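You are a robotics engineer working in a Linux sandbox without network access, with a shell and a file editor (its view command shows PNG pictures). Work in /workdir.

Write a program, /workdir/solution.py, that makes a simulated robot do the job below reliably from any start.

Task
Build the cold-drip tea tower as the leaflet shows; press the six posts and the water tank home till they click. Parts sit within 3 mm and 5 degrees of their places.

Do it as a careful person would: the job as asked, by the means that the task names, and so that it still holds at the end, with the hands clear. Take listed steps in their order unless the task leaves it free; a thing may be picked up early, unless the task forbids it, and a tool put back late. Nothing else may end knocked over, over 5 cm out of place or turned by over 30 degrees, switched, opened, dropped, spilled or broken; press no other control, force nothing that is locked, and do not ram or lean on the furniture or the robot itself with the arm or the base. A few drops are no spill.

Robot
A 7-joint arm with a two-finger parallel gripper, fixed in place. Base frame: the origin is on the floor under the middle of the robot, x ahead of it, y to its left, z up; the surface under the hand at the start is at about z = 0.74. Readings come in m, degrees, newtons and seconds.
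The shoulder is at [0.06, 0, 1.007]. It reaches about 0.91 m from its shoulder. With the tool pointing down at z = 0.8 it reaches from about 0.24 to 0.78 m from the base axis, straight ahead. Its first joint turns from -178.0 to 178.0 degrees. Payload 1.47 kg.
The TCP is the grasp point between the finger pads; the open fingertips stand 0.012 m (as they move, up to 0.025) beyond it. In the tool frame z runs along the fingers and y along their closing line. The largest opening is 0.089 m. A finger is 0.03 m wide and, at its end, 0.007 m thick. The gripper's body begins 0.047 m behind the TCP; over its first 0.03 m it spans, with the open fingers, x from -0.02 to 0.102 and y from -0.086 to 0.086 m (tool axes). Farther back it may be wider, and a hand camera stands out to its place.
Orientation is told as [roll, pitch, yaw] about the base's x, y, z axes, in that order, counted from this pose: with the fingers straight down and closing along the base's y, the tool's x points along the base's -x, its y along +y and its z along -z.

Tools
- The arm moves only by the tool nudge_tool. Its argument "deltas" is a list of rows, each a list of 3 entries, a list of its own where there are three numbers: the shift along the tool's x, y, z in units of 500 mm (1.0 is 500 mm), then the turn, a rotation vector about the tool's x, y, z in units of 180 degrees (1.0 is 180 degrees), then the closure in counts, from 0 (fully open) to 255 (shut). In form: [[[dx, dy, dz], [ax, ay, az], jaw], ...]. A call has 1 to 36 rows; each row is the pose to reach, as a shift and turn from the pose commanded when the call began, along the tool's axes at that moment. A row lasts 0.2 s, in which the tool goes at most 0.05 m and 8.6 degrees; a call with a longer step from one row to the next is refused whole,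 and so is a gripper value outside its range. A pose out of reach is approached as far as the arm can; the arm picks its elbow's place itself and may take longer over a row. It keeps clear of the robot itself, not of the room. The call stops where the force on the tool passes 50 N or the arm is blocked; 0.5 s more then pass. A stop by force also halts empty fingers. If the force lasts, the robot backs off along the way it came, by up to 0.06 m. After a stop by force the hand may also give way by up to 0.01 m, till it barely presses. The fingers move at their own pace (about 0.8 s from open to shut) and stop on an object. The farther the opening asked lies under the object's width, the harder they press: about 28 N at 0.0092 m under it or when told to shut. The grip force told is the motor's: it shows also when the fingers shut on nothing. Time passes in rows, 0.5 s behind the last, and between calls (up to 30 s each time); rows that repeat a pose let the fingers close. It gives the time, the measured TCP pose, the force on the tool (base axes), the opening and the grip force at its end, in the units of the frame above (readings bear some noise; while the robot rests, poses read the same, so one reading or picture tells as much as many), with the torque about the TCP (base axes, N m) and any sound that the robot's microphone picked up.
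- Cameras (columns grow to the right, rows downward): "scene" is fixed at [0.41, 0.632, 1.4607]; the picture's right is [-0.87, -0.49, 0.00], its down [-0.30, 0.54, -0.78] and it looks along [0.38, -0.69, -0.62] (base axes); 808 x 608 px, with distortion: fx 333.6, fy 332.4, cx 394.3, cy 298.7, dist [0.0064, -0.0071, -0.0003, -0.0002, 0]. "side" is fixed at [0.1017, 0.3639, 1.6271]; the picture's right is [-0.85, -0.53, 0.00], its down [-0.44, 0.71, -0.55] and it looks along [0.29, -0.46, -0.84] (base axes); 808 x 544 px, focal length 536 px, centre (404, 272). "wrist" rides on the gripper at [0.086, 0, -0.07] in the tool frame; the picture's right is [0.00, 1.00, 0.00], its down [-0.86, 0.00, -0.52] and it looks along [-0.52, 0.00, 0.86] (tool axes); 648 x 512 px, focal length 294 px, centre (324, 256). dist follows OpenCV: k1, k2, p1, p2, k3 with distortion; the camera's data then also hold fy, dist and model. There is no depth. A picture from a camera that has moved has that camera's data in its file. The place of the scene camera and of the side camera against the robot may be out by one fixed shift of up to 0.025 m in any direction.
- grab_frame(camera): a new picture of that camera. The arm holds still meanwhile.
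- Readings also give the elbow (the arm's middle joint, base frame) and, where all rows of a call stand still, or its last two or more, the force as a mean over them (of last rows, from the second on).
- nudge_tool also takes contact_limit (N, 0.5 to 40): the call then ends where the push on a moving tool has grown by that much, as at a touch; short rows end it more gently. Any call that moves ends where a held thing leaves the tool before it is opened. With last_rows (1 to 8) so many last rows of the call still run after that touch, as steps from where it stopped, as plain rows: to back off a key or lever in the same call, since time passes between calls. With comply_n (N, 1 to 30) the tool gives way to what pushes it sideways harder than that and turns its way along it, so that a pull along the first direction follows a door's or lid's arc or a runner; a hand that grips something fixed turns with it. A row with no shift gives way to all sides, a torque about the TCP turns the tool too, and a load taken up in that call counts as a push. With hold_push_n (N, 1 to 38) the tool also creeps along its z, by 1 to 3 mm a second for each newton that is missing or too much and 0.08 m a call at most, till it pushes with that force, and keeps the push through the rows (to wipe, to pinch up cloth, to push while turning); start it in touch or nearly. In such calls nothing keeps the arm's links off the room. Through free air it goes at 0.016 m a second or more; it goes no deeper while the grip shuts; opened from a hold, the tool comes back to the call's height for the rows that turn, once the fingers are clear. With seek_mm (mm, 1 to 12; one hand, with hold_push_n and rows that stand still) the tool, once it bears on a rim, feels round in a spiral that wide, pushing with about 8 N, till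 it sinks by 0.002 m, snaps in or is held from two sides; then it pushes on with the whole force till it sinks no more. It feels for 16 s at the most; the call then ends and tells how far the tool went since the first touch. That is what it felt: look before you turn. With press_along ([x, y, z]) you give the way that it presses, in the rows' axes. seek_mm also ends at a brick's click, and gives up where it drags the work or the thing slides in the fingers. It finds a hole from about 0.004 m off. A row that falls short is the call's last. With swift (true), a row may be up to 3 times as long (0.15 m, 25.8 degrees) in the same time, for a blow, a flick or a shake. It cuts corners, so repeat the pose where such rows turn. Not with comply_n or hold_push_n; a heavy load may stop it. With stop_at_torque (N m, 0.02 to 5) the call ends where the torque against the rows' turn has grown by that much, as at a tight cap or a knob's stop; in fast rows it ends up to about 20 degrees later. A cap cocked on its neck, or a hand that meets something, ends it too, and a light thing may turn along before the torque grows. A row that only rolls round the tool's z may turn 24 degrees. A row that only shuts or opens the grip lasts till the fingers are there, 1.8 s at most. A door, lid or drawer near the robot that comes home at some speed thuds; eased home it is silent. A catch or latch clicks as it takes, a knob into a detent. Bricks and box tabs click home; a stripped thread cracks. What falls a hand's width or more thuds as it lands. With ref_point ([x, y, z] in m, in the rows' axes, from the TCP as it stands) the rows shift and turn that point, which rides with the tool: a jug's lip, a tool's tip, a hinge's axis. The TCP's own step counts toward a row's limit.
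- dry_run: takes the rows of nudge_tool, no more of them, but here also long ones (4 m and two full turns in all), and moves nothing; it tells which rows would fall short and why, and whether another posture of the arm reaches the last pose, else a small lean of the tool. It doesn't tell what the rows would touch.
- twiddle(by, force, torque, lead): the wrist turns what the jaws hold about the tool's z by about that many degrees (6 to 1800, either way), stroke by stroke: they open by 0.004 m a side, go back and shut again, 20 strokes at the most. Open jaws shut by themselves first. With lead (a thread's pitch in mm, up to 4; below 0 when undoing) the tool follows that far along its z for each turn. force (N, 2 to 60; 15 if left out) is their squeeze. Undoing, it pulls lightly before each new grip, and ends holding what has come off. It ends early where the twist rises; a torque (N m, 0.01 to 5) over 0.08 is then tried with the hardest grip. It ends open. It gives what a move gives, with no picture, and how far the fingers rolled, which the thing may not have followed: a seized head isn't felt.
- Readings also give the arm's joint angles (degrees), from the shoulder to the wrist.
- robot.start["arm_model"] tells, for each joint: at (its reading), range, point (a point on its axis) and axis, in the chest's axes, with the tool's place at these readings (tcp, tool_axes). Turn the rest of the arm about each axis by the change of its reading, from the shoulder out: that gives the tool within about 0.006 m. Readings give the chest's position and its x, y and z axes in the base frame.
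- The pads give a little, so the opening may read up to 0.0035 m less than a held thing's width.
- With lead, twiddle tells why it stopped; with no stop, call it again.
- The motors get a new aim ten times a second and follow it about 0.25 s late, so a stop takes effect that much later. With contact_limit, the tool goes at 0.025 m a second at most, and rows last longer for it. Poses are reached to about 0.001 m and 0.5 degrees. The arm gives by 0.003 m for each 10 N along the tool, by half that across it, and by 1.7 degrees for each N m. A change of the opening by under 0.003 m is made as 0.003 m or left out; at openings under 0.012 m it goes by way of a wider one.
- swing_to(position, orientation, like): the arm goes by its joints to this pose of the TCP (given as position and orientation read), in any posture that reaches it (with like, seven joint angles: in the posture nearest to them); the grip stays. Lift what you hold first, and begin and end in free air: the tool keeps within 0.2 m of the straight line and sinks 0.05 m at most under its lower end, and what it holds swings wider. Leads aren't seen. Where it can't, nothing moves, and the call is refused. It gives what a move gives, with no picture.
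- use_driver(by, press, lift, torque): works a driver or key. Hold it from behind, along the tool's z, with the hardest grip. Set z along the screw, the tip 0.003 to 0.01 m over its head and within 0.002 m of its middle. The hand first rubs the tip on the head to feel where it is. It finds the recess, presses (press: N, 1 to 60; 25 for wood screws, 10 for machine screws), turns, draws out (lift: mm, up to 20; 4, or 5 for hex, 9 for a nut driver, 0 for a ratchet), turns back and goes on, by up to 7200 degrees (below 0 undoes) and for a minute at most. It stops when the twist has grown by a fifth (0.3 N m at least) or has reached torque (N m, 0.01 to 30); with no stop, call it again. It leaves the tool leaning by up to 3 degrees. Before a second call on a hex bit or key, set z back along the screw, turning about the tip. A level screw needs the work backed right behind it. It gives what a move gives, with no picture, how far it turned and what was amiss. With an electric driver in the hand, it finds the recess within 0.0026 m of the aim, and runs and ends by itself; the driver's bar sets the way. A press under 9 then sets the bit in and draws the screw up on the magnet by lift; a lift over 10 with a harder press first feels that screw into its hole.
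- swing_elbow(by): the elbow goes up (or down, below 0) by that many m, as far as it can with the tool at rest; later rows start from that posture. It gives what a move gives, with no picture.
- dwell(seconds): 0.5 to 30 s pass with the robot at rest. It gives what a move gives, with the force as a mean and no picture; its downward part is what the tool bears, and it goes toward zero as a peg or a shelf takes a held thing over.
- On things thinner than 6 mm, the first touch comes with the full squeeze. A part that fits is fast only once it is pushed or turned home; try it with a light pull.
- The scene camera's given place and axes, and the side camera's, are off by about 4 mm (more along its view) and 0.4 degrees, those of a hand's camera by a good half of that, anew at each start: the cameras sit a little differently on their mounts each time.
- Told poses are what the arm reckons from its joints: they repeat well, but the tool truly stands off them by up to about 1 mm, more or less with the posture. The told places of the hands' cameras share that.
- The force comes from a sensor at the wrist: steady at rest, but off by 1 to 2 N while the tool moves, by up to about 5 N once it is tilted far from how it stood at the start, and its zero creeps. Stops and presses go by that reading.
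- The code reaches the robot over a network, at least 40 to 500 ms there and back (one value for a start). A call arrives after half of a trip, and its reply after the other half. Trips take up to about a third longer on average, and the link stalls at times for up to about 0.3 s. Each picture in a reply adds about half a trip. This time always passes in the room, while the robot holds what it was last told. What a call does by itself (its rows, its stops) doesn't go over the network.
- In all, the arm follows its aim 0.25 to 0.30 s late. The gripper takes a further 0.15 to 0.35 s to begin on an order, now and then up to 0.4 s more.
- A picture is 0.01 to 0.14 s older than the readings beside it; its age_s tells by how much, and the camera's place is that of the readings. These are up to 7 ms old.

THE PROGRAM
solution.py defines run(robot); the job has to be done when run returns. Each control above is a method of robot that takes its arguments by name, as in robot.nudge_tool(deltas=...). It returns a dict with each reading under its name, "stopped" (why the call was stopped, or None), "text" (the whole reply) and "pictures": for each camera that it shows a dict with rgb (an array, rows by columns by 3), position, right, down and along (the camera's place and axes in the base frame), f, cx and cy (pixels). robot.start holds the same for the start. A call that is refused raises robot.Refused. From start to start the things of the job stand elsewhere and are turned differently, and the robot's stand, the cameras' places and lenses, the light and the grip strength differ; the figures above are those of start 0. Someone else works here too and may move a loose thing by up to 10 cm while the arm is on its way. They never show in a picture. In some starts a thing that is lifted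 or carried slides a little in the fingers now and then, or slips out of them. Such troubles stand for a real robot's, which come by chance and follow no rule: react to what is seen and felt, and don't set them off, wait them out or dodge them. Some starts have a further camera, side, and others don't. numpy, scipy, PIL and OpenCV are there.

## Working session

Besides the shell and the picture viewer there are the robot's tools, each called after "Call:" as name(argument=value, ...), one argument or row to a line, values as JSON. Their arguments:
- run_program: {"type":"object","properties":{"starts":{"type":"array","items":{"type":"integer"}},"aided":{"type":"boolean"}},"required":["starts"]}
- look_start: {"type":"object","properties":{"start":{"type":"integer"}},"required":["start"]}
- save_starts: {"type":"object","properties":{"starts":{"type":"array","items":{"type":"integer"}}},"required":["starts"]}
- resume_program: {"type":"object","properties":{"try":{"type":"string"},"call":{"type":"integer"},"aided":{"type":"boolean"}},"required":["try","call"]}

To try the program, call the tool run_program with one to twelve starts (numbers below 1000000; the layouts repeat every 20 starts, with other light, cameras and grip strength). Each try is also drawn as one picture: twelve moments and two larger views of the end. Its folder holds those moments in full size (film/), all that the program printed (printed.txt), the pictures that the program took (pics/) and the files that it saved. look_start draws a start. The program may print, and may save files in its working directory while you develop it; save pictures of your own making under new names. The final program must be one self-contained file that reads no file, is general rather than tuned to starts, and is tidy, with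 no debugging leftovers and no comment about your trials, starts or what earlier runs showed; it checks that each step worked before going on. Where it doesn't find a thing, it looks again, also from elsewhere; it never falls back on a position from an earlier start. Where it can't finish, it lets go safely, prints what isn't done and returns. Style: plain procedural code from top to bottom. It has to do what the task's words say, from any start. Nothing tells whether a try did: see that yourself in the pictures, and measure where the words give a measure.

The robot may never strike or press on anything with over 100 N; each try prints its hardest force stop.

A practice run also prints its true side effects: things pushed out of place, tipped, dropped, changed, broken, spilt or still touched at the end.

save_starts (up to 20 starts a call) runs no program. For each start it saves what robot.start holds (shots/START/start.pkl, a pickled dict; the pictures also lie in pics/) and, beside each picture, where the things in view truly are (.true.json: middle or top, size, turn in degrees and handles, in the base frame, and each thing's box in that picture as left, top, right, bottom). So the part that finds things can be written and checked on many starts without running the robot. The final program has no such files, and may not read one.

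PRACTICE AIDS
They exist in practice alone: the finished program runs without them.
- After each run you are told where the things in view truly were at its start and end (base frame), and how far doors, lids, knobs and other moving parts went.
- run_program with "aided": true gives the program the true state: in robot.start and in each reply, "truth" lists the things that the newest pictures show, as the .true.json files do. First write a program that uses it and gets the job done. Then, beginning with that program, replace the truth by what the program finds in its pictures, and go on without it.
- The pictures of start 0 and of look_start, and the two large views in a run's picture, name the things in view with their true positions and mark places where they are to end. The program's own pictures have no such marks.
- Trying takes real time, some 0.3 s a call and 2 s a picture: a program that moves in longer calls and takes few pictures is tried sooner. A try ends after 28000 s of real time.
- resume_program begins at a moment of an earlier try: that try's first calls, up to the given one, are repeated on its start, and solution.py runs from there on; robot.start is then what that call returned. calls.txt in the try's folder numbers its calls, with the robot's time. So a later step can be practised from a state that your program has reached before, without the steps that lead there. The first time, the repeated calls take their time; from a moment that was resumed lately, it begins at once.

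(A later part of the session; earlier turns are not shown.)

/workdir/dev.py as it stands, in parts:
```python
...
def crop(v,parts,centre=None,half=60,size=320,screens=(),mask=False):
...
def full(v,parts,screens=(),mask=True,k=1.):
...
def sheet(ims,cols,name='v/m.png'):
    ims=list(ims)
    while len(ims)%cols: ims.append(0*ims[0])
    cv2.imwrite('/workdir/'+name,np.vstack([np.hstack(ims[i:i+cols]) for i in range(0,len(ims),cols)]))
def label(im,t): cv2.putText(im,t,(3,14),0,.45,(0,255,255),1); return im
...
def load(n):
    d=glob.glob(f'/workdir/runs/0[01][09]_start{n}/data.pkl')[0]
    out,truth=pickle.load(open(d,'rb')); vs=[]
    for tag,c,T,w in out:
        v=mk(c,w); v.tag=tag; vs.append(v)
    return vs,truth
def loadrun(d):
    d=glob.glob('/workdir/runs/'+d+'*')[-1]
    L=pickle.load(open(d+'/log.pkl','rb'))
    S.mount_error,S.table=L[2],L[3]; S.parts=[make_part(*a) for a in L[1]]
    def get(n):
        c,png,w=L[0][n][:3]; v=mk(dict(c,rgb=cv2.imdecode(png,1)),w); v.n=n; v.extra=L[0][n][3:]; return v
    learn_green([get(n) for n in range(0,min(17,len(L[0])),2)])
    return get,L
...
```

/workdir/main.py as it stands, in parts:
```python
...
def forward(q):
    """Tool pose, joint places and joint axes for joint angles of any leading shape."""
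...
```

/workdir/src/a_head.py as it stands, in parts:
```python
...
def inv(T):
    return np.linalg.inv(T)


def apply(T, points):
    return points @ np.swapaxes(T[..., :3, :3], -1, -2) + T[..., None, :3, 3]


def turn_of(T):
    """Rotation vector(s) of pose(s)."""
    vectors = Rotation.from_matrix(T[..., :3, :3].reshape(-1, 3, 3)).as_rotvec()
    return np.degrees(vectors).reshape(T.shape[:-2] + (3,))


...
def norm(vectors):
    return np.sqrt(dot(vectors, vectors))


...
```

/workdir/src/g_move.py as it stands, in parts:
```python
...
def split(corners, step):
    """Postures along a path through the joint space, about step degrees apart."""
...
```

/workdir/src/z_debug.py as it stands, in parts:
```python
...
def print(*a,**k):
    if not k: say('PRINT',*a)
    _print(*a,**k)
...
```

```bash
cd /workdir && awk '/== thick post/{p=1} /== large shelf/{p=0} p' runs/018_start80/log.txt | cut -c1-230 | grep -v "^ *[0-9]* *tower\|push" | head -120
```

```text
 400 == thick post (call 174)
 402 plan thick post cost 1.9 tilt 15 open 43 [ 42.  -7.  -0. 145. -14.  53. -38.] 
 411 inspect thick post 0.53->0.49 moved 0.2 tilt 0 [333. 197. 806.] [47, 48] ERR [-0.  -1.2  0.5] tilt 0/0
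 413 plan thick post cost 1.9 tilt 15 open 43 [ 42.  -7.  -0. 144. -14.  53. -38.] 
 421   approach [20  6  0] False off [ 0.1 -0.   0.2] 0.4 F [0.0, -0.2, 0.0]
 426  took: v49 fit 0.72/0.77 shift [ 0.5  0.2 -0.1] w 20.7
 430    #196 swing_to stop: the held thing left the tool; the commanded pose is now the measured one | heard thud F [-0.2, -0.4, 0.0] w 0.0082
 433 PRINT Trying again: the thick post slipped out of the fingers.
 433 == thick post (call 198)
 440  seat False False fits 0.07 0.23 [ -3.   -4.8  10.7 -13.   12.7   0. ] ERR [-187.3  -71.    69. ] tilt 18/90
 446  seat False False fits 0.08 0.17 [ 0.   0.3  8.5  0.1 -0.4  0. ] ERR [-181.3  -57.7   69.9] tilt 0/90
 448 plan thick post cost 1.7 tilt 15 open 43 [ -8.  11.  -1. 120.  -9.  62. -27.] 
 460 inspect thick post 0.49->0.37 moved 153.9 tilt 134 [632. -72. 785.] [54, 55] ERR [-31.2 -35.2  32.4] tilt 134/90
 526  find_tower [  0.1  -0.3  -0.1   0.   -0.  119.8]
 584 inspect thick post 0.45->0.51 moved 0.6 tilt 0 [347.  94. 806.] [76, 77] ERR [ 0.4 -1.   0.5] tilt 0/0
 603 inspect thick post 0.46->0.48 moved 0.9 tilt 0 [340. 145. 806.] [78, 79] ERR [ 0.3 -0.6  0.5] tilt 0/0
 621 inspect thin post 0.48->0.59 moved 1.5 tilt 0 [285. 137. 799.] [80, 81] ERR [ 0.6 -0.6  0.2] tilt 0/0
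 638 inspect thin post 0.48->0.54 moved 1.4 tilt 0 [277. 189. 799.] [82, 83] ERR [ 0.3 -0.9  0.2] tilt 0/0
 656 inspect thin post 0.47->0.58 moved 1.1 tilt 0 [292.  86. 800.] [84, 85] ERR [-0.1 -1.   0.5] tilt 0/0
 681 inspect tank 0.53->0.52 moved 0.7 tilt 90 [ 268. -370.  769.] [86, 87] ERR [-0.  -1.1 -0.2] tilt 90/90
 699 inspect amber glass 0.54->0.59 moved 0.9 tilt 0 [ 600. -298.  779.] [88, 89] ERR [ 0.9 -0.4 -0.8] tilt 0/0
 701 stock table 739.6 [ 3.2 -2.  -2.   0.2  0.1 -0.1] foot 0.49 caraf 0.44 large 0.65 small 0.71 lid 0.69 thick 0.62 thick 0.51 thick 0.48 thin  0.59 thin  0.54 thin  0.58 infus 0.65 nozzl 0.69 tank 0.52 dish 0.80 amber 0.59
 713 inspect thick post 0.62->0.62 moved 1.5 tilt 90 [665. -36. 749.] [90, 91] ERR [ 0.2 -0.2 -2. ] tilt 90/90
 716 plan thick post cost 42.3 tilt 105 open 43 [  1.  41.  -1.  93. -20.  48. -75.] ('REST', array([582.4, 367.9, 749.9]), np.float64(89.99999999999999))
 724    #344 nudge_tool stop: stopped in row 4: the force on the tool changed by as much as was asked; the commanded pose now lies on the ro | heard None F [-0.4, 0.1, -0.7] w 0.0432
 724   approach [20  6  0] True off [ 0.8 11.5 38.7] 0.4 F [-0.4, 0.1, -0.7]
 725 PRINT Trying again: the hand met something on its way to the thick post.
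 725 == thick post (call 346)
 728 plan thick post cost 43.1 tilt 105 open 43 [  1.  41.  -1.  93. -20.  48. 104.] ('REST', array([553.2, 317.3, 749.9]), np.float64(89.99999999999999))
 737 inspect thick post 0.62->0.67 moved 0.9 tilt 90 [665. -36. 749.] [93, 94] ERR [ 0.2 -0.6 -1.8] tilt 90/90
 740 plan thick post cost 42.3 tilt 105 open 43 [  1.  41.  -1.  93. -19.  48. 104.] ('REST', array([553.2, 317.3, 749.9]), np.float64(89.99999999999999))
 747    #364 nudge_tool stop: stopped in row 5: the force on the tool changed by as much as was asked; the commanded pose now lies on the ro | heard None F [-0.4, 0.2, -0.4] w 0.0432
 747   approach [20  6  0] True off [ 0.4  8.9 34.8] 0.0 F [-0.4, 0.2, -0.4]
 749 PRINT Trying again: the hand met something on its way to the thick post.
 799  find_tower [ 0.1  0.1 -0.1 -0.  -0.  -0. ]
 849 inspect thick post 0.48->0.52 moved 0.9 tilt 0 [347.  94. 806.] [116, 117] ERR [ 0.4 -1.   0.4] tilt 0/0
 863 inspect thick post 0.45->0.49 moved 1.0 tilt 0 [340. 145. 806.] [118, 119] ERR [ 0.4 -0.9  0.6] tilt 0/0
 879 inspect thin post 0.47->0.56 moved 1.2 tilt 0 [285. 137. 800.] [120, 121] ERR [ 0.7 -0.7  0.7] tilt 0/0
 895 inspect thin post 0.48->0.51 moved 0.7 tilt 0 [277. 189. 800.] [122, 123] ERR [ 0.  -0.8  0.7] tilt 0/0
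 909 inspect thin post 0.47->0.56 moved 0.7 tilt 0 [292.  86. 800.] [124, 125] ERR [ 0.1 -1.   0.6] tilt 0/0
 933 inspect tank 0.53->0.52 moved 0.8 tilt 90 [ 268. -371.  769.] [126, 127] ERR [ 0.  -1.3 -0.3] tilt 90/90
 950 inspect amber glass 0.53->0.59 moved 0.7 tilt 0 [ 600. -298.  780.] [128, 129] ERR [ 0.9 -0.1 -0.5] tilt 0/0
 953 stock table 739.6 [ 3.2 -2.  -2.   0.2  0.1 -0.1] foot 0.49 caraf 0.44 large 0.65 small 0.71 lid 0.67 thick 0.59 thick 0.52 thick 0.49 thin  0.56 thin  0.51 thin  0.56 infus 0.66 nozzl 0.69 tank 0.52 dish 0.81 amber 0.59
 953 == thick post (call 482)
 956 plan thick post cost 39.1 tilt 90 open 43 [-3. 40. -1. 93.  1. 46. 86.] 
 968 inspect thick post 0.59->0.66 moved 0.7 tilt 91 [665. -36. 750.] [130, 131] ERR [-0.1 -0.7 -1.3] tilt 91/90
 971 plan thick post cost 39.8 tilt 90 open 43 [-3. 40. -1. 94.  2. 46. 85.] 
 978    #501 nudge_tool stop: stopped in row 5: the force on the tool changed by as much as was asked; the commanded pose now lies on the ro | heard None F [-0.9, -0.1, -0.1] w 0.0432
 978   approach [20  6  0] True off [ 0.2 -0.9 30.6] 0.2 F [-0.9, -0.1, -0.1]
 980 PRINT Trying again: the hand met something on its way to the thick post.
 980 == thick post (call 503)
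 983 plan thick post cost 41.5 tilt 90 open 43 [-3. 40. -1. 93.  2. 46. 85.] 
 992 inspect thick post 0.66->0.68 moved 0.7 tilt 90 [666. -36. 749.] [133, 134] ERR [ 0.5 -0.7 -1.8] tilt 90/90
 995 plan thick post cost 39.3 tilt 90 open 43 [-2. 40. -1. 93.  1. 46. 87.] 
1003    #521 nudge_tool stop: stopped in row 5: the force on the tool changed by as much as was asked; the commanded pose now lies on the ro | heard None F [-0.6, -0.3, -0.5] w 0.0432
1003   approach [20  6  0] True off [ 0.2  0.1 29.8] 0.0 F [-0.6, -0.3, -0.5]
1005 PRINT Trying again: the hand met something on its way to the thick post.
1005 == thick post (call 523)
1008 plan thick post cost 39.8 tilt 90 open 43 [-2. 40. -1. 93.  1. 46. 87.] 
1017 inspect thick post 0.68->0.64 moved 1.2 tilt 90 [665. -36. 750.] [136, 137] ERR [-0.3 -0.2 -0.6] tilt 90/90
1019 plan thick post cost 29.1 tilt 90 open 31 [ -5.  33.   0. 112.   4.  20.  82.] 
1029    #542 nudge_tool stop: stopped in row 5: the force on the tool changed by as much as was asked; the commanded pose now lies on the ro | heard None F [-1.0, -0.6, 0.1] w 0.0313
1029   approach [20  6  0] True off [-0.1 -0.2  5.1] 0.2 F [-1.0, -0.6, 0.1]
1031 PRINT Trying again: the hand met something on its way to the thick post.
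1089  find_tower [  -0.    0.   -0.   -0.    0. -120.]
1127 inspect thick post 0.48->0.65 moved 1.9 tilt 90 [666. -36. 750.] [159, 160] ERR [ 0.5 -0.4 -0.6] tilt 90/90
1143 inspect thick post 0.47->0.57 moved 0.8 tilt 0 [347.  94. 806.] [161, 162] ERR [ 0.4 -1.   0.3] tilt 0/0
1158 inspect thick post 0.46->0.54 moved 0.7 tilt 0 [340. 145. 806.] [163, 164] ERR [ 0.1 -0.7  0.6] tilt 0/0
1175 inspect thin post 0.47->0.56 moved 0.9 tilt 0 [277. 189. 800.] [165, 166] ERR [ 0.4 -1.   0.9] tilt 0/0
1192 inspect thin post 0.47->0.59 moved 1.2 tilt 0 [285. 137. 800.] [167, 168] ERR [ 0.6 -0.5  0.3] tilt 0/0
1207 inspect thin post 0.47->0.59 moved 0.6 tilt 0 [292.  86. 800.] [169, 170] ERR [ 0.  -1.   0.5] tilt 0/0
1230 inspect tank 0.53->0.51 moved 0.3 tilt 90 [ 268. -370.  769.] [171, 172] ERR [ 0.1 -1.1 -0.1] tilt 90/90
1246 inspect amber glass 0.53->0.59 moved 0.9 tilt 0 [ 600. -298.  780.] [173, 174] ERR [ 1.  -0.3 -0.6] tilt 0/0
1248 stock table 739.6 [ 3.2 -2.  -2.   0.2  0.1 -0.1] foot 0.49 caraf 0.44 large 0.67 small 0.71 lid 0.68 thick 0.65 thick 0.57 thick 0.54 thin  0.56 thin  0.59 thin  0.59 infus 0.65 nozzl 0.69 tank 0.51 dish 0.78 amber 0.59
1248 == thick post (call 671)
1252 plan thick post cost 31.5 tilt 90 open 31 [ -5.  33.   0. 111.   4.  21.  82.] 
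1263 inspect thick post 0.65->0.64 moved 0.4 tilt 90 [665. -36. 750.] [175, 176] ERR [ 0.2 -0.4 -0.9] tilt 90/90
1266 plan thick post cost 27.8 tilt 90 open 31 [ -5.  33.   0. 112.   3.  20.  83.] 
1275    #691 nudge_tool stop: stopped in row 5: the force on the tool changed by as much as was asked; the commanded pose now lies on the ro | heard None F [-0.7, -0.1, -0.3] w 0.0313
1275   approach [20  6  0] True off [0.  0.1 2.6] 0.3 F [-0.7, -0.1, -0.3]
1276 PRINT Trying again: the hand met something on its way to the thick post.
1276 == thick post (call 693)
1280 plan thick post cost 28.1 tilt 90 open 31 [ -5.  33.   0. 112.   3.  20.  83.] 
1287 inspect thick post 0.64->0.66 moved 0.5 tilt 90 [665. -36. 751.] [178, 179] ERR [ 0.1 -0.2 -0.4] tilt 90/90
1290 plan thick post cost 26.5 tilt 90 open 31 [ -5.  33.   0. 112.   3.  20.  83.] 
1298   approach [20  6  0] False off [-0.8 -0.3  0.7] 0.1 F [-1.6, -1.0, 1.0]
1304  took: v180 fit 0.70/0.75 shift [-0.3 -0.5 -0. ] w 20.4
1312  grip v181 fits [6.1 7.  6.8 5.9 4.7] change [-2.2  0.1  0.9] [-0.  0.  0.] ERR [-0.6 -1.3 -0.5] tilt 0/0
1313   approach [17.2] False off [ 0.5  0.3 17.1] 0.1 F [-0.7, -0.7, -1.2]
1317  grip v182 fits [6.6 6.6 6.6 4.5 4.3] change [-0.1  0.1 -0.5] [-0.  -0.3  0. ] ERR [ 0.2 -0.9  0.5] tilt 0/0
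1326    #740 nudge_tool stop: stopped in row 5: the force on the tool changed by as much as was asked; the commanded pose now lies on the ro | heard None F [-0.8, -0.6, -0.2] w 0.0204
1326   approach [11.2  8.2  4.1 -2.  -7. ] True off [-0.  -0.1  1. ] 0.4 F [-0.8, -0.6, -0.2]
1328    #741 nudge_tool stop: None | heard snap F [-5.8, 1.9, 20.3] w 0.0207
1333  seat True True fits 0.71 0.71 [-1.  -0.6  0.1  0.  -0.3  0. ] ERR [-0.9 -1.1  0.4] tilt 0/0
1333 == thick post (call 746)
1335 plan thick post cost 2.1 tilt 15 open 43 [ 27. -16.   0. 154. -18.  50. -51.] 
1343 inspect thick post 0.57->0.56 moved 0.2 tilt 0 [347.  94. 806.] [184, 185] ERR [ 0.5 -1.2  0.4] tilt 0/0
1346 plan thick post cost 2.1 tilt 15 open 43 [ 27. -16.   0. 154. -18.  50. -51.] 
1352   approach [20  6  0] False off [0.6 0.3 0.4] 0.4 F [-0.5, -0.3, -1.0]
1356  took: v186 fit 0.63/0.82 shift [ 0.2 -0.2 -0.1] w 20.7
1361  grip v187 fits [7.1 7.1 6.1 5.8 4.5] change [ 0.2 -0.1  0. ] [ 0.2  0.1 -0.1] ERR [-0.6 -0.5  0.1] tilt 0/1
1363   approach [17.2] False off [ 0.5 -0.1 16.5] 0.5 F [-0.5, -0.3, -1.1]
1366  grip v188 fits [6.9 6.9 7.  6.5 6. ] change [-0.  -0.  -0.2] [ 0.1  0.  -0. ] ERR [-0.4 -0.3  0.3] tilt 0/0
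1375    #787 nudge_tool stop: stopped in row 5: the force on the tool changed by as much as was asked; the commanded pose now lies on the ro | heard None F [-0.7, 0.2, 0.1] w 0.0207
1375   approach [11.2  8.2  4.1 -2.  -7. ] True off [0.3 0.  0.8] 0.3 F [-0.7, 0.2, 0.1]
1376    #788 nudge_tool stop: None | heard snap F [-5.8, 2.2, 18.8] w 0.0207
1380  seat True True fits 0.80 0.79 [ 0.7 -0.1 -0.8 -0.   0.4  0. ] ERR [-0.3 -0.1 -0.4] tilt 0/0
1380 == thick post (call 793)
1382 plan thick post cost 1.6 tilt 15 open 43 [ 26.  -7.   0. 144.   3.  58.   9.] 
1389 inspect thick post 0.54->0.55 moved 0.3 tilt 0 [340. 145. 806.] [190, 191] ERR [ 0.3 -0.6  0.6] tilt 0/0
1391 plan thick post cost 1.6 tilt 15 open 43 [ 26.  -7.   0. 144.   3.  58.   9.] 
1397   approach [20  6  0] False off [-0.2 -0.1 -0.2] 0.2 F [-0.9, -0.3, -0.7]
1402  took: v192 fit 0.82/0.81 shift [-0.5 -0.1 -0.1] w 20.7
1408  grip v193 fits [7.1 7.2 5.7 5.5 5.7] change [ 0.1 -0.1  0.1] [ 0.2  0.  -0. ] ERR [0.1 0.4 0.4] tilt 0/0
1410   approach [17.2] False off [ 0.   0.  17.8] 0.2 F [-0.9, -0.3, -0.9]
1414  grip v194 fits [7.4 7.4 5.5 4.  5.7] change [-0.  -0.   0.1] [ 0.1  0.  -0. ] ERR [0.4 0.1 0.7] tilt 0/1
1423    #831 nudge_tool stop: stopped in row 4: the force on the tool changed by as much as was asked; the commanded pose now lies on the ro | heard None F [-1.1, 0.2, 0.0] w 0.0207
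1423   approach [11.2  8.2  4.1 -2.  -7. ] True off [-0.2 -0.2  1. ] 0.6 F [-1.1, 0.2, 0.0]
1425    #832 nudge_tool stop: None | heard snap F [-6.8, 3.4, 18.5] w 0.0207
1429  seat True True fits 0.79 0.78 [ 0.9 -0.2 -1.1  0.   0.4 -0. ] ERR [ 0.4  0.9 -0.7] tilt 0/0
```

View /workdir/runs/018_start93/film.png

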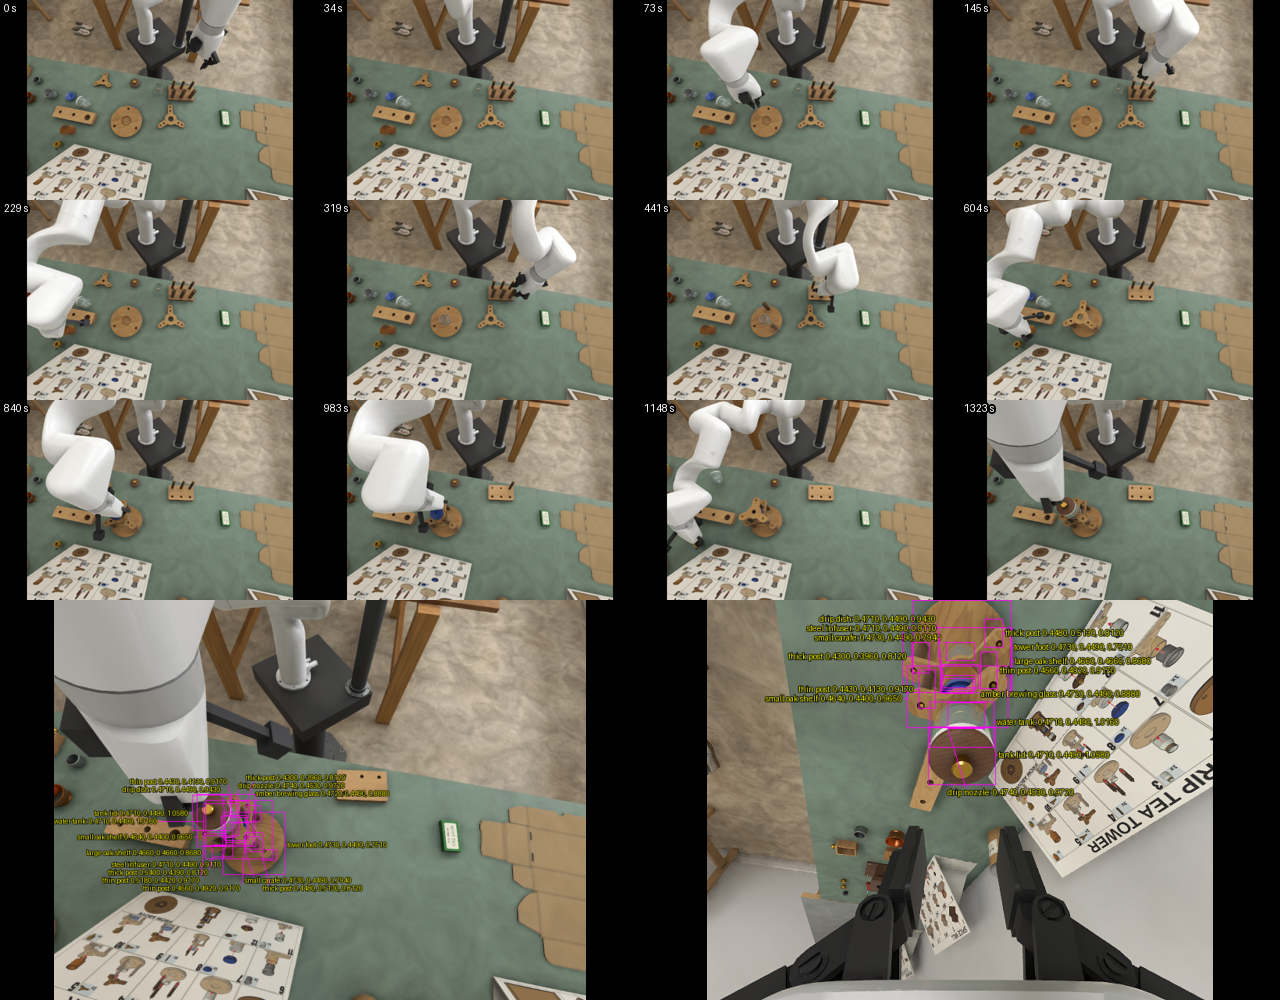

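```bash
cd /workdir && cat dev.py | head -80; awk '/== nozzle/{p=1} /== tank/{p=0} p' runs/018_start80/log.txt | cut -c1-230 | grep -v "^ *[0-9]* *tower\|push" | head -120
```

```text
import glob,pickle,time,json,os,sys
_src=''.join(open(f).read() for f in sorted(glob.glob('/workdir/src/[a-w]_*.py')))
exec(compile(_src,'/workdir/main.py','exec')); open('/workdir/main.py','w').write(_src)
S.mount_error=np.eye(4); S.table=740.; S.held=None; S.clutter=None; S.parts=[]
learn_arm(pickle.load(open('/workdir/shots/0/start.pkl','rb')))
def mk(c,w=89.):
    v=make_view(c,w); v.rgb=c['rgb']; return v
def crop(v,parts,centre=None,half=60,size=320,screens=(),mask=False):
    centre=middle_of(parts[0]) if centre is None else centre
    uv,d=project(v,centre); k=size/2/(half*v.focal/d)
    M=np.array([[k,0,size/2-uv[0]*k],[0,k,size/2-uv[1]*k]])
    im=v.rgb[...,::-1].copy()
    if mask: im[...,2]=np.where(v.open==0,np.minimum(255,im[...,2]+60.),im[...,2])
    im=cv2.warpAffine(im,M,(size,size),flags=cv2.INTER_CUBIC)
    if parts:
      e=visible_edges(v,parts,list(screens))
      if len(e):
        o,w,_=match_edges(v,e,.7)
        for p,ww in zip(project(v,e[:,0])[0]@M[:,:2].T+M[:,2],w): cv2.circle(im,(int(p[0]*16),int(p[1]*16)),14,(0,255,0) if ww>.4 else (255,0,255),-1,cv2.LINE_AA,4)
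    return im
def full(v,parts,screens=(),mask=True,k=1.):
    im=v.rgb[...,::-1].copy()
    if mask: im[...,2]=np.where(v.open==0,np.minimum(255,im[...,2]+60.),im[...,2])
    im=cv2.resize(im,None,fx=k,fy=k,interpolation=cv2.INTER_CUBIC)
    if parts:
      e=visible_edges(v,parts,list(screens))
      if len(e):
        o,w,_=match_edges(v,e,.7)
        for p,ww in zip((project(v,e[:,0])[0]+.5)*k-.5,w): cv2.circle(im,(int(p[0]*16),int(p[1]*16)),10,(0,255,0) if ww>.4 else (255,0,255),-1,cv2.LINE_AA,4)
    return im
def sheet(ims,cols,name='v/m.png'):
    ims=list(ims)
    while len(ims)%cols: ims.append(0*ims[0])
    cv2.imwrite('/workdir/'+name,np.vstack([np.hstack(ims[i:i+cols]) for i in range(0,len(ims),cols)]))
def label(im,t): cv2.putText(im,t,(3,14),0,.45,(0,255,255),1); return im
np.set_printoptions(precision=2,suppress=True,linewidth=170)
NAMES={'tower foot':'foot','small carafe':'carafe','large oak shelf':'large shelf','amber brewing glass':'amber glass','steel infuser':'infuser','drip dish':'dish','small oak shelf':'small shelf','drip nozzle':'nozzle','tank lid':'lid','thick post':'thick post','thin post':'thin post','water tank':'tank'}
def load(n):
    d=glob.glob(f'/workdir/runs/0[01][09]_start{n}/data.pkl')[0]
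    out,truth=pickle.load(open(d,'rb')); vs=[]
    for tag,c,T,w in out:
        v=mk(c,w); v.tag=tag; vs.append(v)
    return vs,truth
def loadrun(d):
    d=glob.glob('/workdir/runs/'+d+'*')[-1]
    L=pickle.load(open(d+'/log.pkl','rb'))
    S.mount_error,S.table=L[2],L[3]; S.parts=[make_part(*a) for a in L[1]]
    def get(n):
        c,png,w=L[0][n][:3]; v=mk(dict(c,rgb=cv2.imdecode(png,1)),w); v.n=n; v.extra=L[0][n][3:]; return v
    learn_green([get(n) for n in range(0,min(17,len(L[0])),2)])
    return get,L
def handview(h):
    S.mount_error,S.table=h['mount'],h['table']
    v=mk(dict(h['c'],rgb=cv2.imdecode(h['png'],1)),h['w']); v.n=h['n']
    p=make_part(h['kind'],v.tool@h['grip'])
    S.parts=[]
    for k,T,pl in h['st']:
        if k==h['kind'] and pl is None and norm(T[:3,3]-p.pose[:3,3])<60: continue
        S.parts.append(make_part(k,T)); S.parts[-1].place=pl
    S.parts.append(p); S.held,S.grip,S.width=p,h['grip'],GRIPS[p.kind][0]
    return v,p
1912 == nozzle (call 1235)
1921 inspect nozzle 0.69->0.71 moved 0.8 tilt 0 [ 229. -519.  767.] [247, 248] ERR [-0.3 -0.4 -0.6] tilt 0/0
1926 plan nozzle cost 1.8 tilt 0 open 52 [-72.  28.   0. 110.  -0.  42.  61.] 
1935   approach [20  6  0] False off [ 0.1  0.  -0.5] 0.3 F [-1.3, -0.8, -0.4]
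1941  took: v249 fit 0.79/0.77 shift [ 0.2 -0.  -0.1] w 29.9
1942    #1259 swing_to stop: the held thing left the tool; the commanded pose is now the measured one | heard thud F [-1.2, -1.7, 7.1] w 0.0163
1944 PRINT Trying again: the nozzle slipped out of the fingers.
1944 == nozzle (call 1261)
1947    TRUTH moved drip nozzle [ 233. -514.  761.] [ 359. -639.  753.]
1951 inspect nozzle 0.71->0.39 moved 124.9 tilt 96 [ 323. -629.  779.] [250, 251] ERR [-29.8  13.5  20.9] tilt 96/90
2014  find_tower [   0.1    0.4   -0.2   -0.     0.  -120. ]
2039 inspect tank 0.50->0.52 moved 1.0 tilt 90 [ 268. -370.  769.] [272, 273] ERR [-0.2 -1.1 -0.2] tilt 90/90
2042 stock table 739.6 [ 3.2 -2.  -2.   0.2  0.1 -0.1] foot 0.49 caraf 0.44 large 0.64 small 0.67 thick 0.66 thick 0.56 thick 0.55 thin  0.56 thin  0.62 thin  0.65 infus 0.66 dish 0.76 amber 0.60 lid 0.59 nozzl 0.61 tank 0.52
2050 inspect nozzle 0.61->0.69 moved 1.0 tilt 90 [ 351. -637.  755.] [274, 275] ERR [ 0.4 -0.1 -0.9] tilt 90/90
2053 plan nozzle cost 10.5 tilt 60 open 52 [ -77.   69.    2.   45.   30.   74. -115.] 
2060    #1358 nudge_tool stop: stopped in row 5: the force on the tool changed by as much as was asked; the commanded pose now lies on the ro | heard None F [-1.8, -0.1, 0.8] w 0.0524
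2060   approach [20  6  0] True off [-6.6 -3.1 12.9] 0.4 F [-1.8, -0.1, 0.8]
2061 PRINT Trying again: the hand met something on its way to the nozzle.
2061 == nozzle (call 1360)
2068 inspect nozzle 0.69->0.65 moved 0.3 tilt 91 [ 351. -637.  755.] [277, 278] ERR [ 0.4 -0.2 -1.2] tilt 91/90
2073 plan nozzle cost 10.8 tilt 75 open 52 [ -72.   63.    1.   53.   16.   66. -106.] 
2080    #1376 nudge_tool stop: stopped in row 5: the force on the tool changed by as much as was asked; the commanded pose now lies on the ro | heard None F [-1.5, 0.2, 0.7] w 0.0524
2080   approach [20  6  0] True off [-3.8 -2.4 14.1] 0.5 F [-1.5, 0.2, 0.7]
2082 PRINT Trying again: the hand met something on its way to the nozzle.
2142  find_tower [  -0.1    0.    -0.1   -0.    -0.  -119.9]
2172 inspect tank 0.49->0.52 moved 0.3 tilt 90 [ 268. -371.  769.] [300, 301] ERR [-0.1 -1.3  0.1] tilt 90/90
2174 stock table 739.6 [ 3.2 -2.  -2.   0.2  0.1 -0.1] foot 0.49 caraf 0.44 large 0.64 small 0.67 thick 0.66 thick 0.56 thick 0.55 thin  0.56 thin  0.62 thin  0.65 infus 0.66 dish 0.76 amber 0.60 lid 0.59 nozzl 0.61 tank 0.52
2174 == nozzle (call 1455)
2186 inspect nozzle 0.61->0.69 moved 0.9 tilt 90 [ 351. -638.  754.] [302, 303] ERR [ 0.2 -0.4 -1.6] tilt 90/90
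2190 plan nozzle cost 11.5 tilt 60 open 52 [ -77.   68.    2.   47.   30.   72. -115.] 
2199    #1470 nudge_tool stop: stopped in row 6: the force on the tool changed by as much as was asked; the commanded pose now lies on the ro | heard None F [-1.5, -0.3, 0.1] w 0.0524
2199   approach [20  6  0] True off [-6.1 -3.  12.2] 0.8 F [-1.5, -0.3, 0.1]
2200 PRINT Trying again: the hand met something on its way to the nozzle.
2200 == nozzle (call 1472)
2210 inspect nozzle 0.69->0.65 moved 0.3 tilt 90 [ 351. -638.  754.] [305, 306] ERR [ 0.3 -0.4 -1.4] tilt 90/90
2214 plan nozzle cost 12.6 tilt 75 open 52 [ -72.   60.    1.   58.   17.   62. -107.] 
2226    #1489 nudge_tool stop: stopped in row 4: the force on the tool changed by as much as was asked; the commanded pose now lies on the ro | heard None F [-1.0, 0.2, 1.5] w 0.0524
2226   approach [20  6  0] True off [-2.4 -2.5 10.8] 0.7 F [-1.0, 0.2, 1.5]
2228 PRINT Trying again: the hand met something on its way to the nozzle.
2228 == nozzle (call 1491)
2237 inspect nozzle 0.65->0.65 moved 0.7 tilt 91 [ 351. -638.  755.] [308, 309] ERR [ 0.2 -0.2 -1. ] tilt 91/90
2241 plan nozzle cost 12.0 tilt 75 open 52 [ -72.   63.    1.   53.   16.   66. -106.] 
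2254    #1508 nudge_tool stop: stopped in row 4: the force on the tool changed by as much as was asked; the commanded pose now lies on the ro | heard None F [-1.0, 0.0, 0.4] w 0.0524
2254   approach [20  6  0] True off [-2.2 -3.6 12.2] 0.3 F [-1.0, 0.0, 0.4]
2256 PRINT Trying again: the hand met something on its way to the nozzle.
2334  find_tower [-0.   0.  -0.2  0.   0.   0. ]
2362 inspect tank 0.50->0.52 moved 0.4 tilt 90 [ 268. -370.  769.] [331, 332] ERR [-0.  -1.1  0.1] tilt 90/90
2365 stock table 739.6 [ 3.2 -2.  -2.   0.2  0.1 -0.1] foot 0.49 caraf 0.44 large 0.64 small 0.67 thick 0.66 thick 0.56 thick 0.55 thin  0.56 thin  0.62 thin  0.65 infus 0.66 dish 0.76 amber 0.60 lid 0.59 nozzl 0.64 tank 0.52
2365 == nozzle (call 1587)
2377 inspect nozzle 0.64->0.67 moved 0.5 tilt 90 [ 351. -638.  755.] [333, 334] ERR [ 0.2 -0.5 -1.1] tilt 90/90
2380 plan nozzle cost 11.1 tilt 90 open 52 [-69.  46.   3.  89.  -3.  26. -92.] 
2391   approach [20  6  0] False off [ 0.1 -0.6  2.6] 0.4 F [-1.0, 0.7, 2.8]
2398  took: v335 fit 0.65/0.69 shift [ 0.4 -0.1 -0.1] w 29.6
2411  grip v336 fits [3.8 5.1 4.1 4.  3.6] change [-0.3  0.2 -1.9] [-3.8 -1.6 -0. ] ERR [ 1.1 -1.1  1.2] tilt 1/0
2413   approach [28.2] False off [-0.4 -0.7 28.1] 0.4 F [-0.3, -0.9, -1.8]
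2419  grip v337 fits [5.7 5.7 6.5 5.7 3.3] change [ 0.   0.  -0.1] [-0.2  0.3 -0. ] ERR [ 1.4 -0.6  0.4] tilt 1/2
2432    #1633 nudge_tool stop: stopped in row 5: the force on the tool changed by as much as was asked; the commanded pose now lies on the ro | heard None F [-0.7, -0.8, -0.2] w 0.0296
2432   approach [22.2 19.2  9.6 -2.  -7. ] True off [ 0.2 -0.2  0.5] 0.2 F [-0.7, -0.8, -0.2]
2437  seat False False fits 0.44 0.63 [  8.6  -8.7   6.3 -13.6 -13.2   0.8] ERR [ 1.1 -6.2  6.7] tilt 19/0
2446  seat True True fits 0.64 0.64 [ 0.8  0.  -0.5 -0.2  0.1 -0.2] ERR [-0.2 -1.2 -0.3] tilt 0/0
```

```bash
cd /workdir && export OMP_NUM_THREADS=1 OPENBLAS_NUM_THREADS=1 && cat > u1.py <<'EOF'
from dev import *
run=sys.argv[1]
get,L=loadrun(run)
ims=[label(full(get(int(n)),[],mask=False),n) for n in sys.argv[2:]]
sheet(ims,3)
EOF
python u1.py 018_start80 90 91 132 274 275 276
```

```text
(no output)
```

View /workdir/v/m.png

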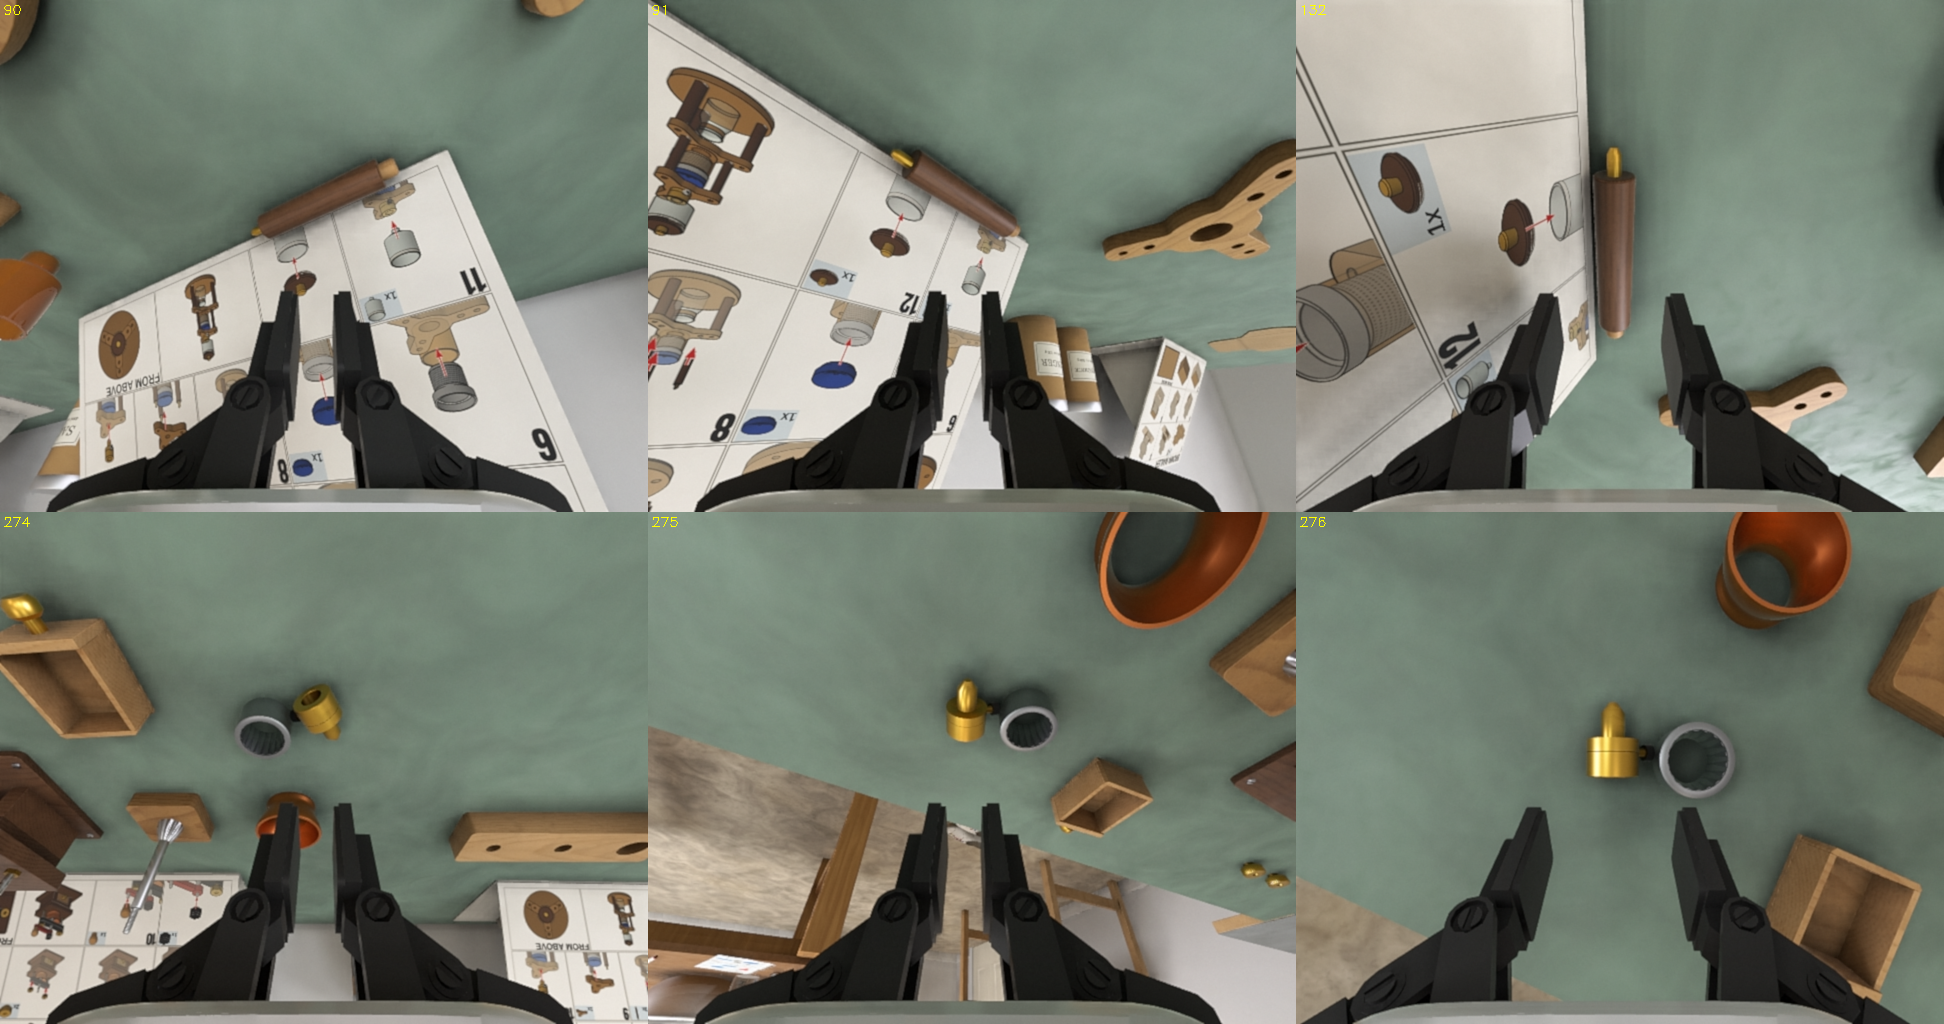

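```bash
cd /workdir && ls runs/018_start80 | head -30; sed -n 188,200p runs/018_start80/calls.txt | cut -c1-400; grep -h -A6 "left the tool" runs/01[2-8]*/log.txt | grep "left the tool\|slipped\|inspect\|TRUTH" | cut -c1-200
```

```text
calls.txt
film
film.png
log.pkl
log.txt
pics
printed.txt
solution.py
state1025.pkl
state1068.pkl
state1114.pkl
state1137.pkl
state1186.pkl
state1235.pkl
state1261.pkl
state132.pkl
state1360.pkl
state1455.pkl
state1472.pkl
state1491.pkl
state1587.pkl
state1644.pkl
state1687.pkl
state174.pkl
state198.pkl
state346.pkl
state482.pkl
state503.pkl
state523.pkl
state671.pkl
188 315.6 s nudge_tool
189 317.2 s nudge_tool
190 318.0 s nudge_tool
191 319.6 s nudge_tool
192 321.0 s nudge_tool
193 322.2 s nudge_tool
194 323.5 s swing_to
195 324.9 s swing_to
196 326.4 s swing_to
197 328.0 s nudge_tool
198 329.6 s nudge_tool
199 330.9 s swing_to
200 332.0 s dwell
2366    #751 nudge_tool stop: stopped in row 3: the held thing left the tool; the commanded pose is now the measured one | heard None F [1.9, -0.8, 18.3] w 0.0
2366 PRINT Trying again: the tank slipped out of the fingers.
2380 inspect tank 0.51->0.25 moved 118.2 tilt 56 [ 319. -399.  775.] [115, 116]
2515 inspect tank 0.48->0.49 moved 0.8 tilt 90 [ 322. -403.  770.] [137, 138]
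2662    #909 nudge_tool stop: stopped in row 4: the held thing left the tool; the commanded pose is now the measured one | heard None F [0.2, 0.6, 0.6] w 0.0
2662 PRINT Trying again: the lid slipped out of the fingers.
2668 inspect lid 0.72->0.69 moved 14.8 tilt 0 [270. -89. 749.] [148, 149]
 406    #152 swing_to stop: the held thing left the tool; the commanded pose is now the measured one | heard None F [0.1, 0.2, 0.1] w 0.0393
 409 PRINT Trying again: the carafe slipped out of the fingers.
 412    TRUTH moved small carafe [174. 380. 779.] [294. 413. 766.]
 418 inspect carafe 0.40->0.42 moved 126.4 tilt 90 [298. 406. 764.] [44, 45] ERR [ 4.2 -0.5 -2.4] tilt 90/90
 490    #233 swing_to stop: the held thing left the tool; the commanded pose is now the measured one | heard thud F [-0.1, 0.0, -0.1] w 0.0073
 491 PRINT Trying again: the thick post slipped out of the fingers.
 506 inspect thick post 0.56->0.48 moved 101.7 tilt 107 [343. 260. 763.] [52, 53] ERR [ 0.3  1.8 -0.6] tilt 107/106
 612 inspect thick post 0.50->0.59 moved 0.6 tilt 0 [364. 118. 806.] [74, 75] ERR [ 0.4 -0.2  0.5] tilt 0/0
1045    #619 swing_to stop: the held thing left the tool; the commanded pose is now the measured one | heard thud F [-0.5, 0.7, 0.8] w 0.0399
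1047 PRINT Trying again: the dish slipped out of the fingers.
1050    TRUTH moved drip dish [ 312. -441.  748.] [ 343. -401.  748.]
1053 inspect dish 0.75->0.75 moved 50.8 tilt 0 [ 343. -400.  747.] [120, 121] ERR [-0.4  0.8 -0.5] tilt 0/0
 430    #196 swing_to stop: the held thing left the tool; the commanded pose is now the measured one | heard thud F [-0.2, -0.4, 0.0] w 0.0082
 433 PRINT Trying again: the thick post slipped out of the fingers.
1773    #1135 swing_to stop: the held thing left the tool; the commanded pose is now the measured one | heard thud F [1.7, -8.5, -1.5] w 0.0
1774 PRINT Trying again: the thin post slipped out of the fingers.
1787 inspect thin post 0.62->0.65 moved 75.6 tilt 90 [351.   0. 747.] [235, 236] ERR [ 0.4 -0.9 -1.3] tilt 90/90
1942    #1259 swing_to stop: the held thing left the tool; the commanded pose is now the measured one | heard thud F [-1.2, -1.7, 7.1] w 0.0163
1944 PRINT Trying again: the nozzle slipped out of the fingers.
1947    TRUTH moved drip nozzle [ 233. -514.  761.] [ 359. -639.  753.]
1951 inspect nozzle 0.71->0.39 moved 124.9 tilt 96 [ 323. -629.  779.] [250, 251] ERR [-29.8  13.5  20.9] tilt 96/90
2039 inspect tank 0.50->0.52 moved 1.0 tilt 90 [ 268. -370.  769.] [272, 273] ERR [-0.2 -1.1 -0.2] tilt 90/90
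 430    #177 swing_to stop: the held thing left the tool; the commanded pose is now the measured one | heard None F [-0.4, -8.2, -0.6] w 0.0075
 432 PRINT Trying again: the thick post slipped out of the fingers.
 440 inspect thick post 0.60->0.62 moved 60.2 tilt 90 [515. 141. 751.] [44, 45] ERR [ 0.4  0.9 -0.2] tilt 90/90
1023    #634 swing_to stop: the held thing left the tool; the commanded pose is now the measured one | heard thud F [2.6, -3.4, -1.5] w 0.0
1025 PRINT Trying again: the thin post slipped out of the fingers.
1032 inspect thin post 0.63->0.70 moved 74.6 tilt 90 [449. 140. 748.] [104, 105] ERR [ 1.1  0.9 -0.3] tilt 90/90
 801    #507 swing_to stop: the held thing left the tool; the commanded pose is now the measured one | heard thud F [-0.1, -0.2, 0.4] w 0.0401
 803 PRINT Trying again: the dish slipped out of the fingers.
 805    TRUTH moved drip dish [679. 134. 748.] [667. 207. 748.]
 805    TRUTH moved water tank [616. 230. 769.] [615. 244. 769.]
 808 inspect dish 0.77->0.53 moved 73.6 tilt 171 [666. 206. 747.] [87, 88] ERR [-1.1 -0.9 -1.3] tilt 171/180
 929    #617 swing_to stop: the held thing left the tool; the commanded pose is now the measured one | heard thud F [3.5, -2.7, 0.5] w 0.0
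 931 PRINT Trying again: the thin post slipped out of the fingers.
 938 inspect thin post 0.59->0.63 moved 21.1 tilt 0 [326. 496. 793.] [102, 103] ERR [-0.2 -0.3  0.4] tilt 0/0
```

```bash
cd /workdir && export OMP_NUM_THREADS=1 OPENBLAS_NUM_THREADS=1 && ls runs/016_start60 runs/016_start61 && cat > u2.py <<'EOF'
from dev import *
for d in ('016_start60',):
    out=pickle.load(open(f'runs/{d}/sw.pkl','rb'))
    ts=[l.split() for l in open(f'runs/{d}/calls.txt')]
    print(len(out),len(ts),sum(o[2]==1 for o in out))
    t=np.array([float(x[1]) for x in ts]); dt=np.diff(t)[-len(out):]
    R=[]
    for (q0,q,ok,q1,w),d_ in zip(out,dt):
        dq=np.abs(q-q0); T0,T1=forward(q0)[0],forward(q)[0]
        R.append([dq.max(),dq[:4].max(),norm(T0[:3,3]-T1[:3,3]),norm(turn_of(inv(T0)@T1)),d_])
    R=np.array(R); print(R[np.argsort(R[:,0])][::8].round(1))
EOF
python u2.py
```

```text
runs/016_start60:
calls.txt
film
film.png
pics
printed.txt
solution.py
sw.pkl

runs/016_start61:
calls.txt
film
film.png
pics
printed.txt
solution.py
sw.pkl
220 223 220Traceback (most recent call last):
  File "/workdir/u2.py", line 8, in <module>
    for (q0,q,ok,q1,w),d_ in zip(out,dt):
        ^^^^^^^^^^^^^^
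ValueError: not enough values to unpack (expected 5, got 4)
```

```bash
cd /workdir && export OMP_NUM_THREADS=1 OPENBLAS_NUM_THREADS=1 && sed -i 's/(q0,q,ok,q1,w),d_/(q0,q,ok,q1),d_/' u2.py && python u2.py; sed -n 170,197p runs/018_start80/calls.txt | awk '{printf "%s %s %s; ",$1,$2,$4}'
```

```text
220 223 220
[[  7.6   7.6  46.7   5.4   1.1]
 [ 14.5   5.5  61.5  18.2   1.3]
 [ 20.6   5.3  50.2  33.9   1.4]
 [ 23.8  13.1 178.6  34.7   1.6]
 [ 27.2  13.8 110.6  28.4   1.5]
 [ 30.2  13.8 178.6  31.8   1.6]
 [ 31.7  13.4 171.1  37.6   1.5]
 [ 34.   11.  130.2  40.5   1.9]
 [ 36.9  14.7 318.9  69.8   1.8]
 [ 39.8   8.2 142.1  35.6   1.7]
 [ 42.   11.5 160.7  43.1   1.7]
 [ 44.7   3.1 240.2  66.4   1.8]
 [ 47.6   8.5 346.4  92.    1.8]
 [ 49.2  11.  177.8  77.9   2.1]
 [ 50.4  11.7  66.1  75.4   2.1]
 [ 52.4   5.9 266.9  52.2   2.2]
 [ 53.2  12.2 195.   91.4   2. ]
 [ 55.8   9.9 243.4  64.5   2. ]
 [ 57.   14.3 317.8  66.3   2.1]
 [ 58.   13.1 223.3  61.3   2. ]
 [ 60.7   8.6 267.8 107.9   2.1]
 [ 65.5  13.6 198.4 110.9   2.3]
 [ 71.2  14.9 289.5  42.8   2.2]
 [ 77.1  14.1  62.4 141.3   2.4]
 [ 82.9   7.9 288.   57.9   2.6]
 [ 86.9   3.7 180.2  69.    2.6]
 [ 92.6  15.   92.7  74.7   2.7]
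 [ 99.4  12.9 165.4 114.8   2.9]]
170 288.0 nudge_tool; 171 289.6 nudge_tool; 172 291.2 nudge_tool; 173 292.3 dwell; 174 292.4 grab_frame; 175 295.8 swing_to; 176 297.9 swing_to; 177 299.5 swing_to; 178 300.5 dwell; 179 300.6 grab_frame; 180 303.3 swing_to; 181 304.4 dwell; 182 304.4 grab_frame; 183 309.6 nudge_tool; 184 310.7 swing_to; 185 311.8 dwell; 186 311.9 grab_frame; 187 313.9 nudge_tool; 188 315.6 nudge_tool; 189 317.2 nudge_tool; 190 318.0 nudge_tool; 191 319.6 nudge_tool; 192 321.0 nudge_tool; 193 322.2 nudge_tool; 194 323.5 swing_to; 195 324.9 swing_to; 196 326.4 swing_to; 197 328.0 nudge_tool; 
```

```bash
cd /workdir && export OMP_NUM_THREADS=1 OPENBLAS_NUM_THREADS=1 && cat > u3.py <<'EOF'
from dev import *
get,L=loadrun('018_start93')
ims=[]
for n in (84,85,87,88,93,94,95,96,97,98):
    v=get(n)
    c={84:(678,133,748),85:(678,133,748)}.get(n,(666,206,747))
    if n>=96: c=apply(v.tool,np.array([[0,0,15.]]))[0] if n<98 else (472,449,940)
    ims.append(label(crop(v,[],np.array(c,float),45,400),str(n)))
sheet(ims,5)
EOF
python u3.py
```

```text
(no output)
```

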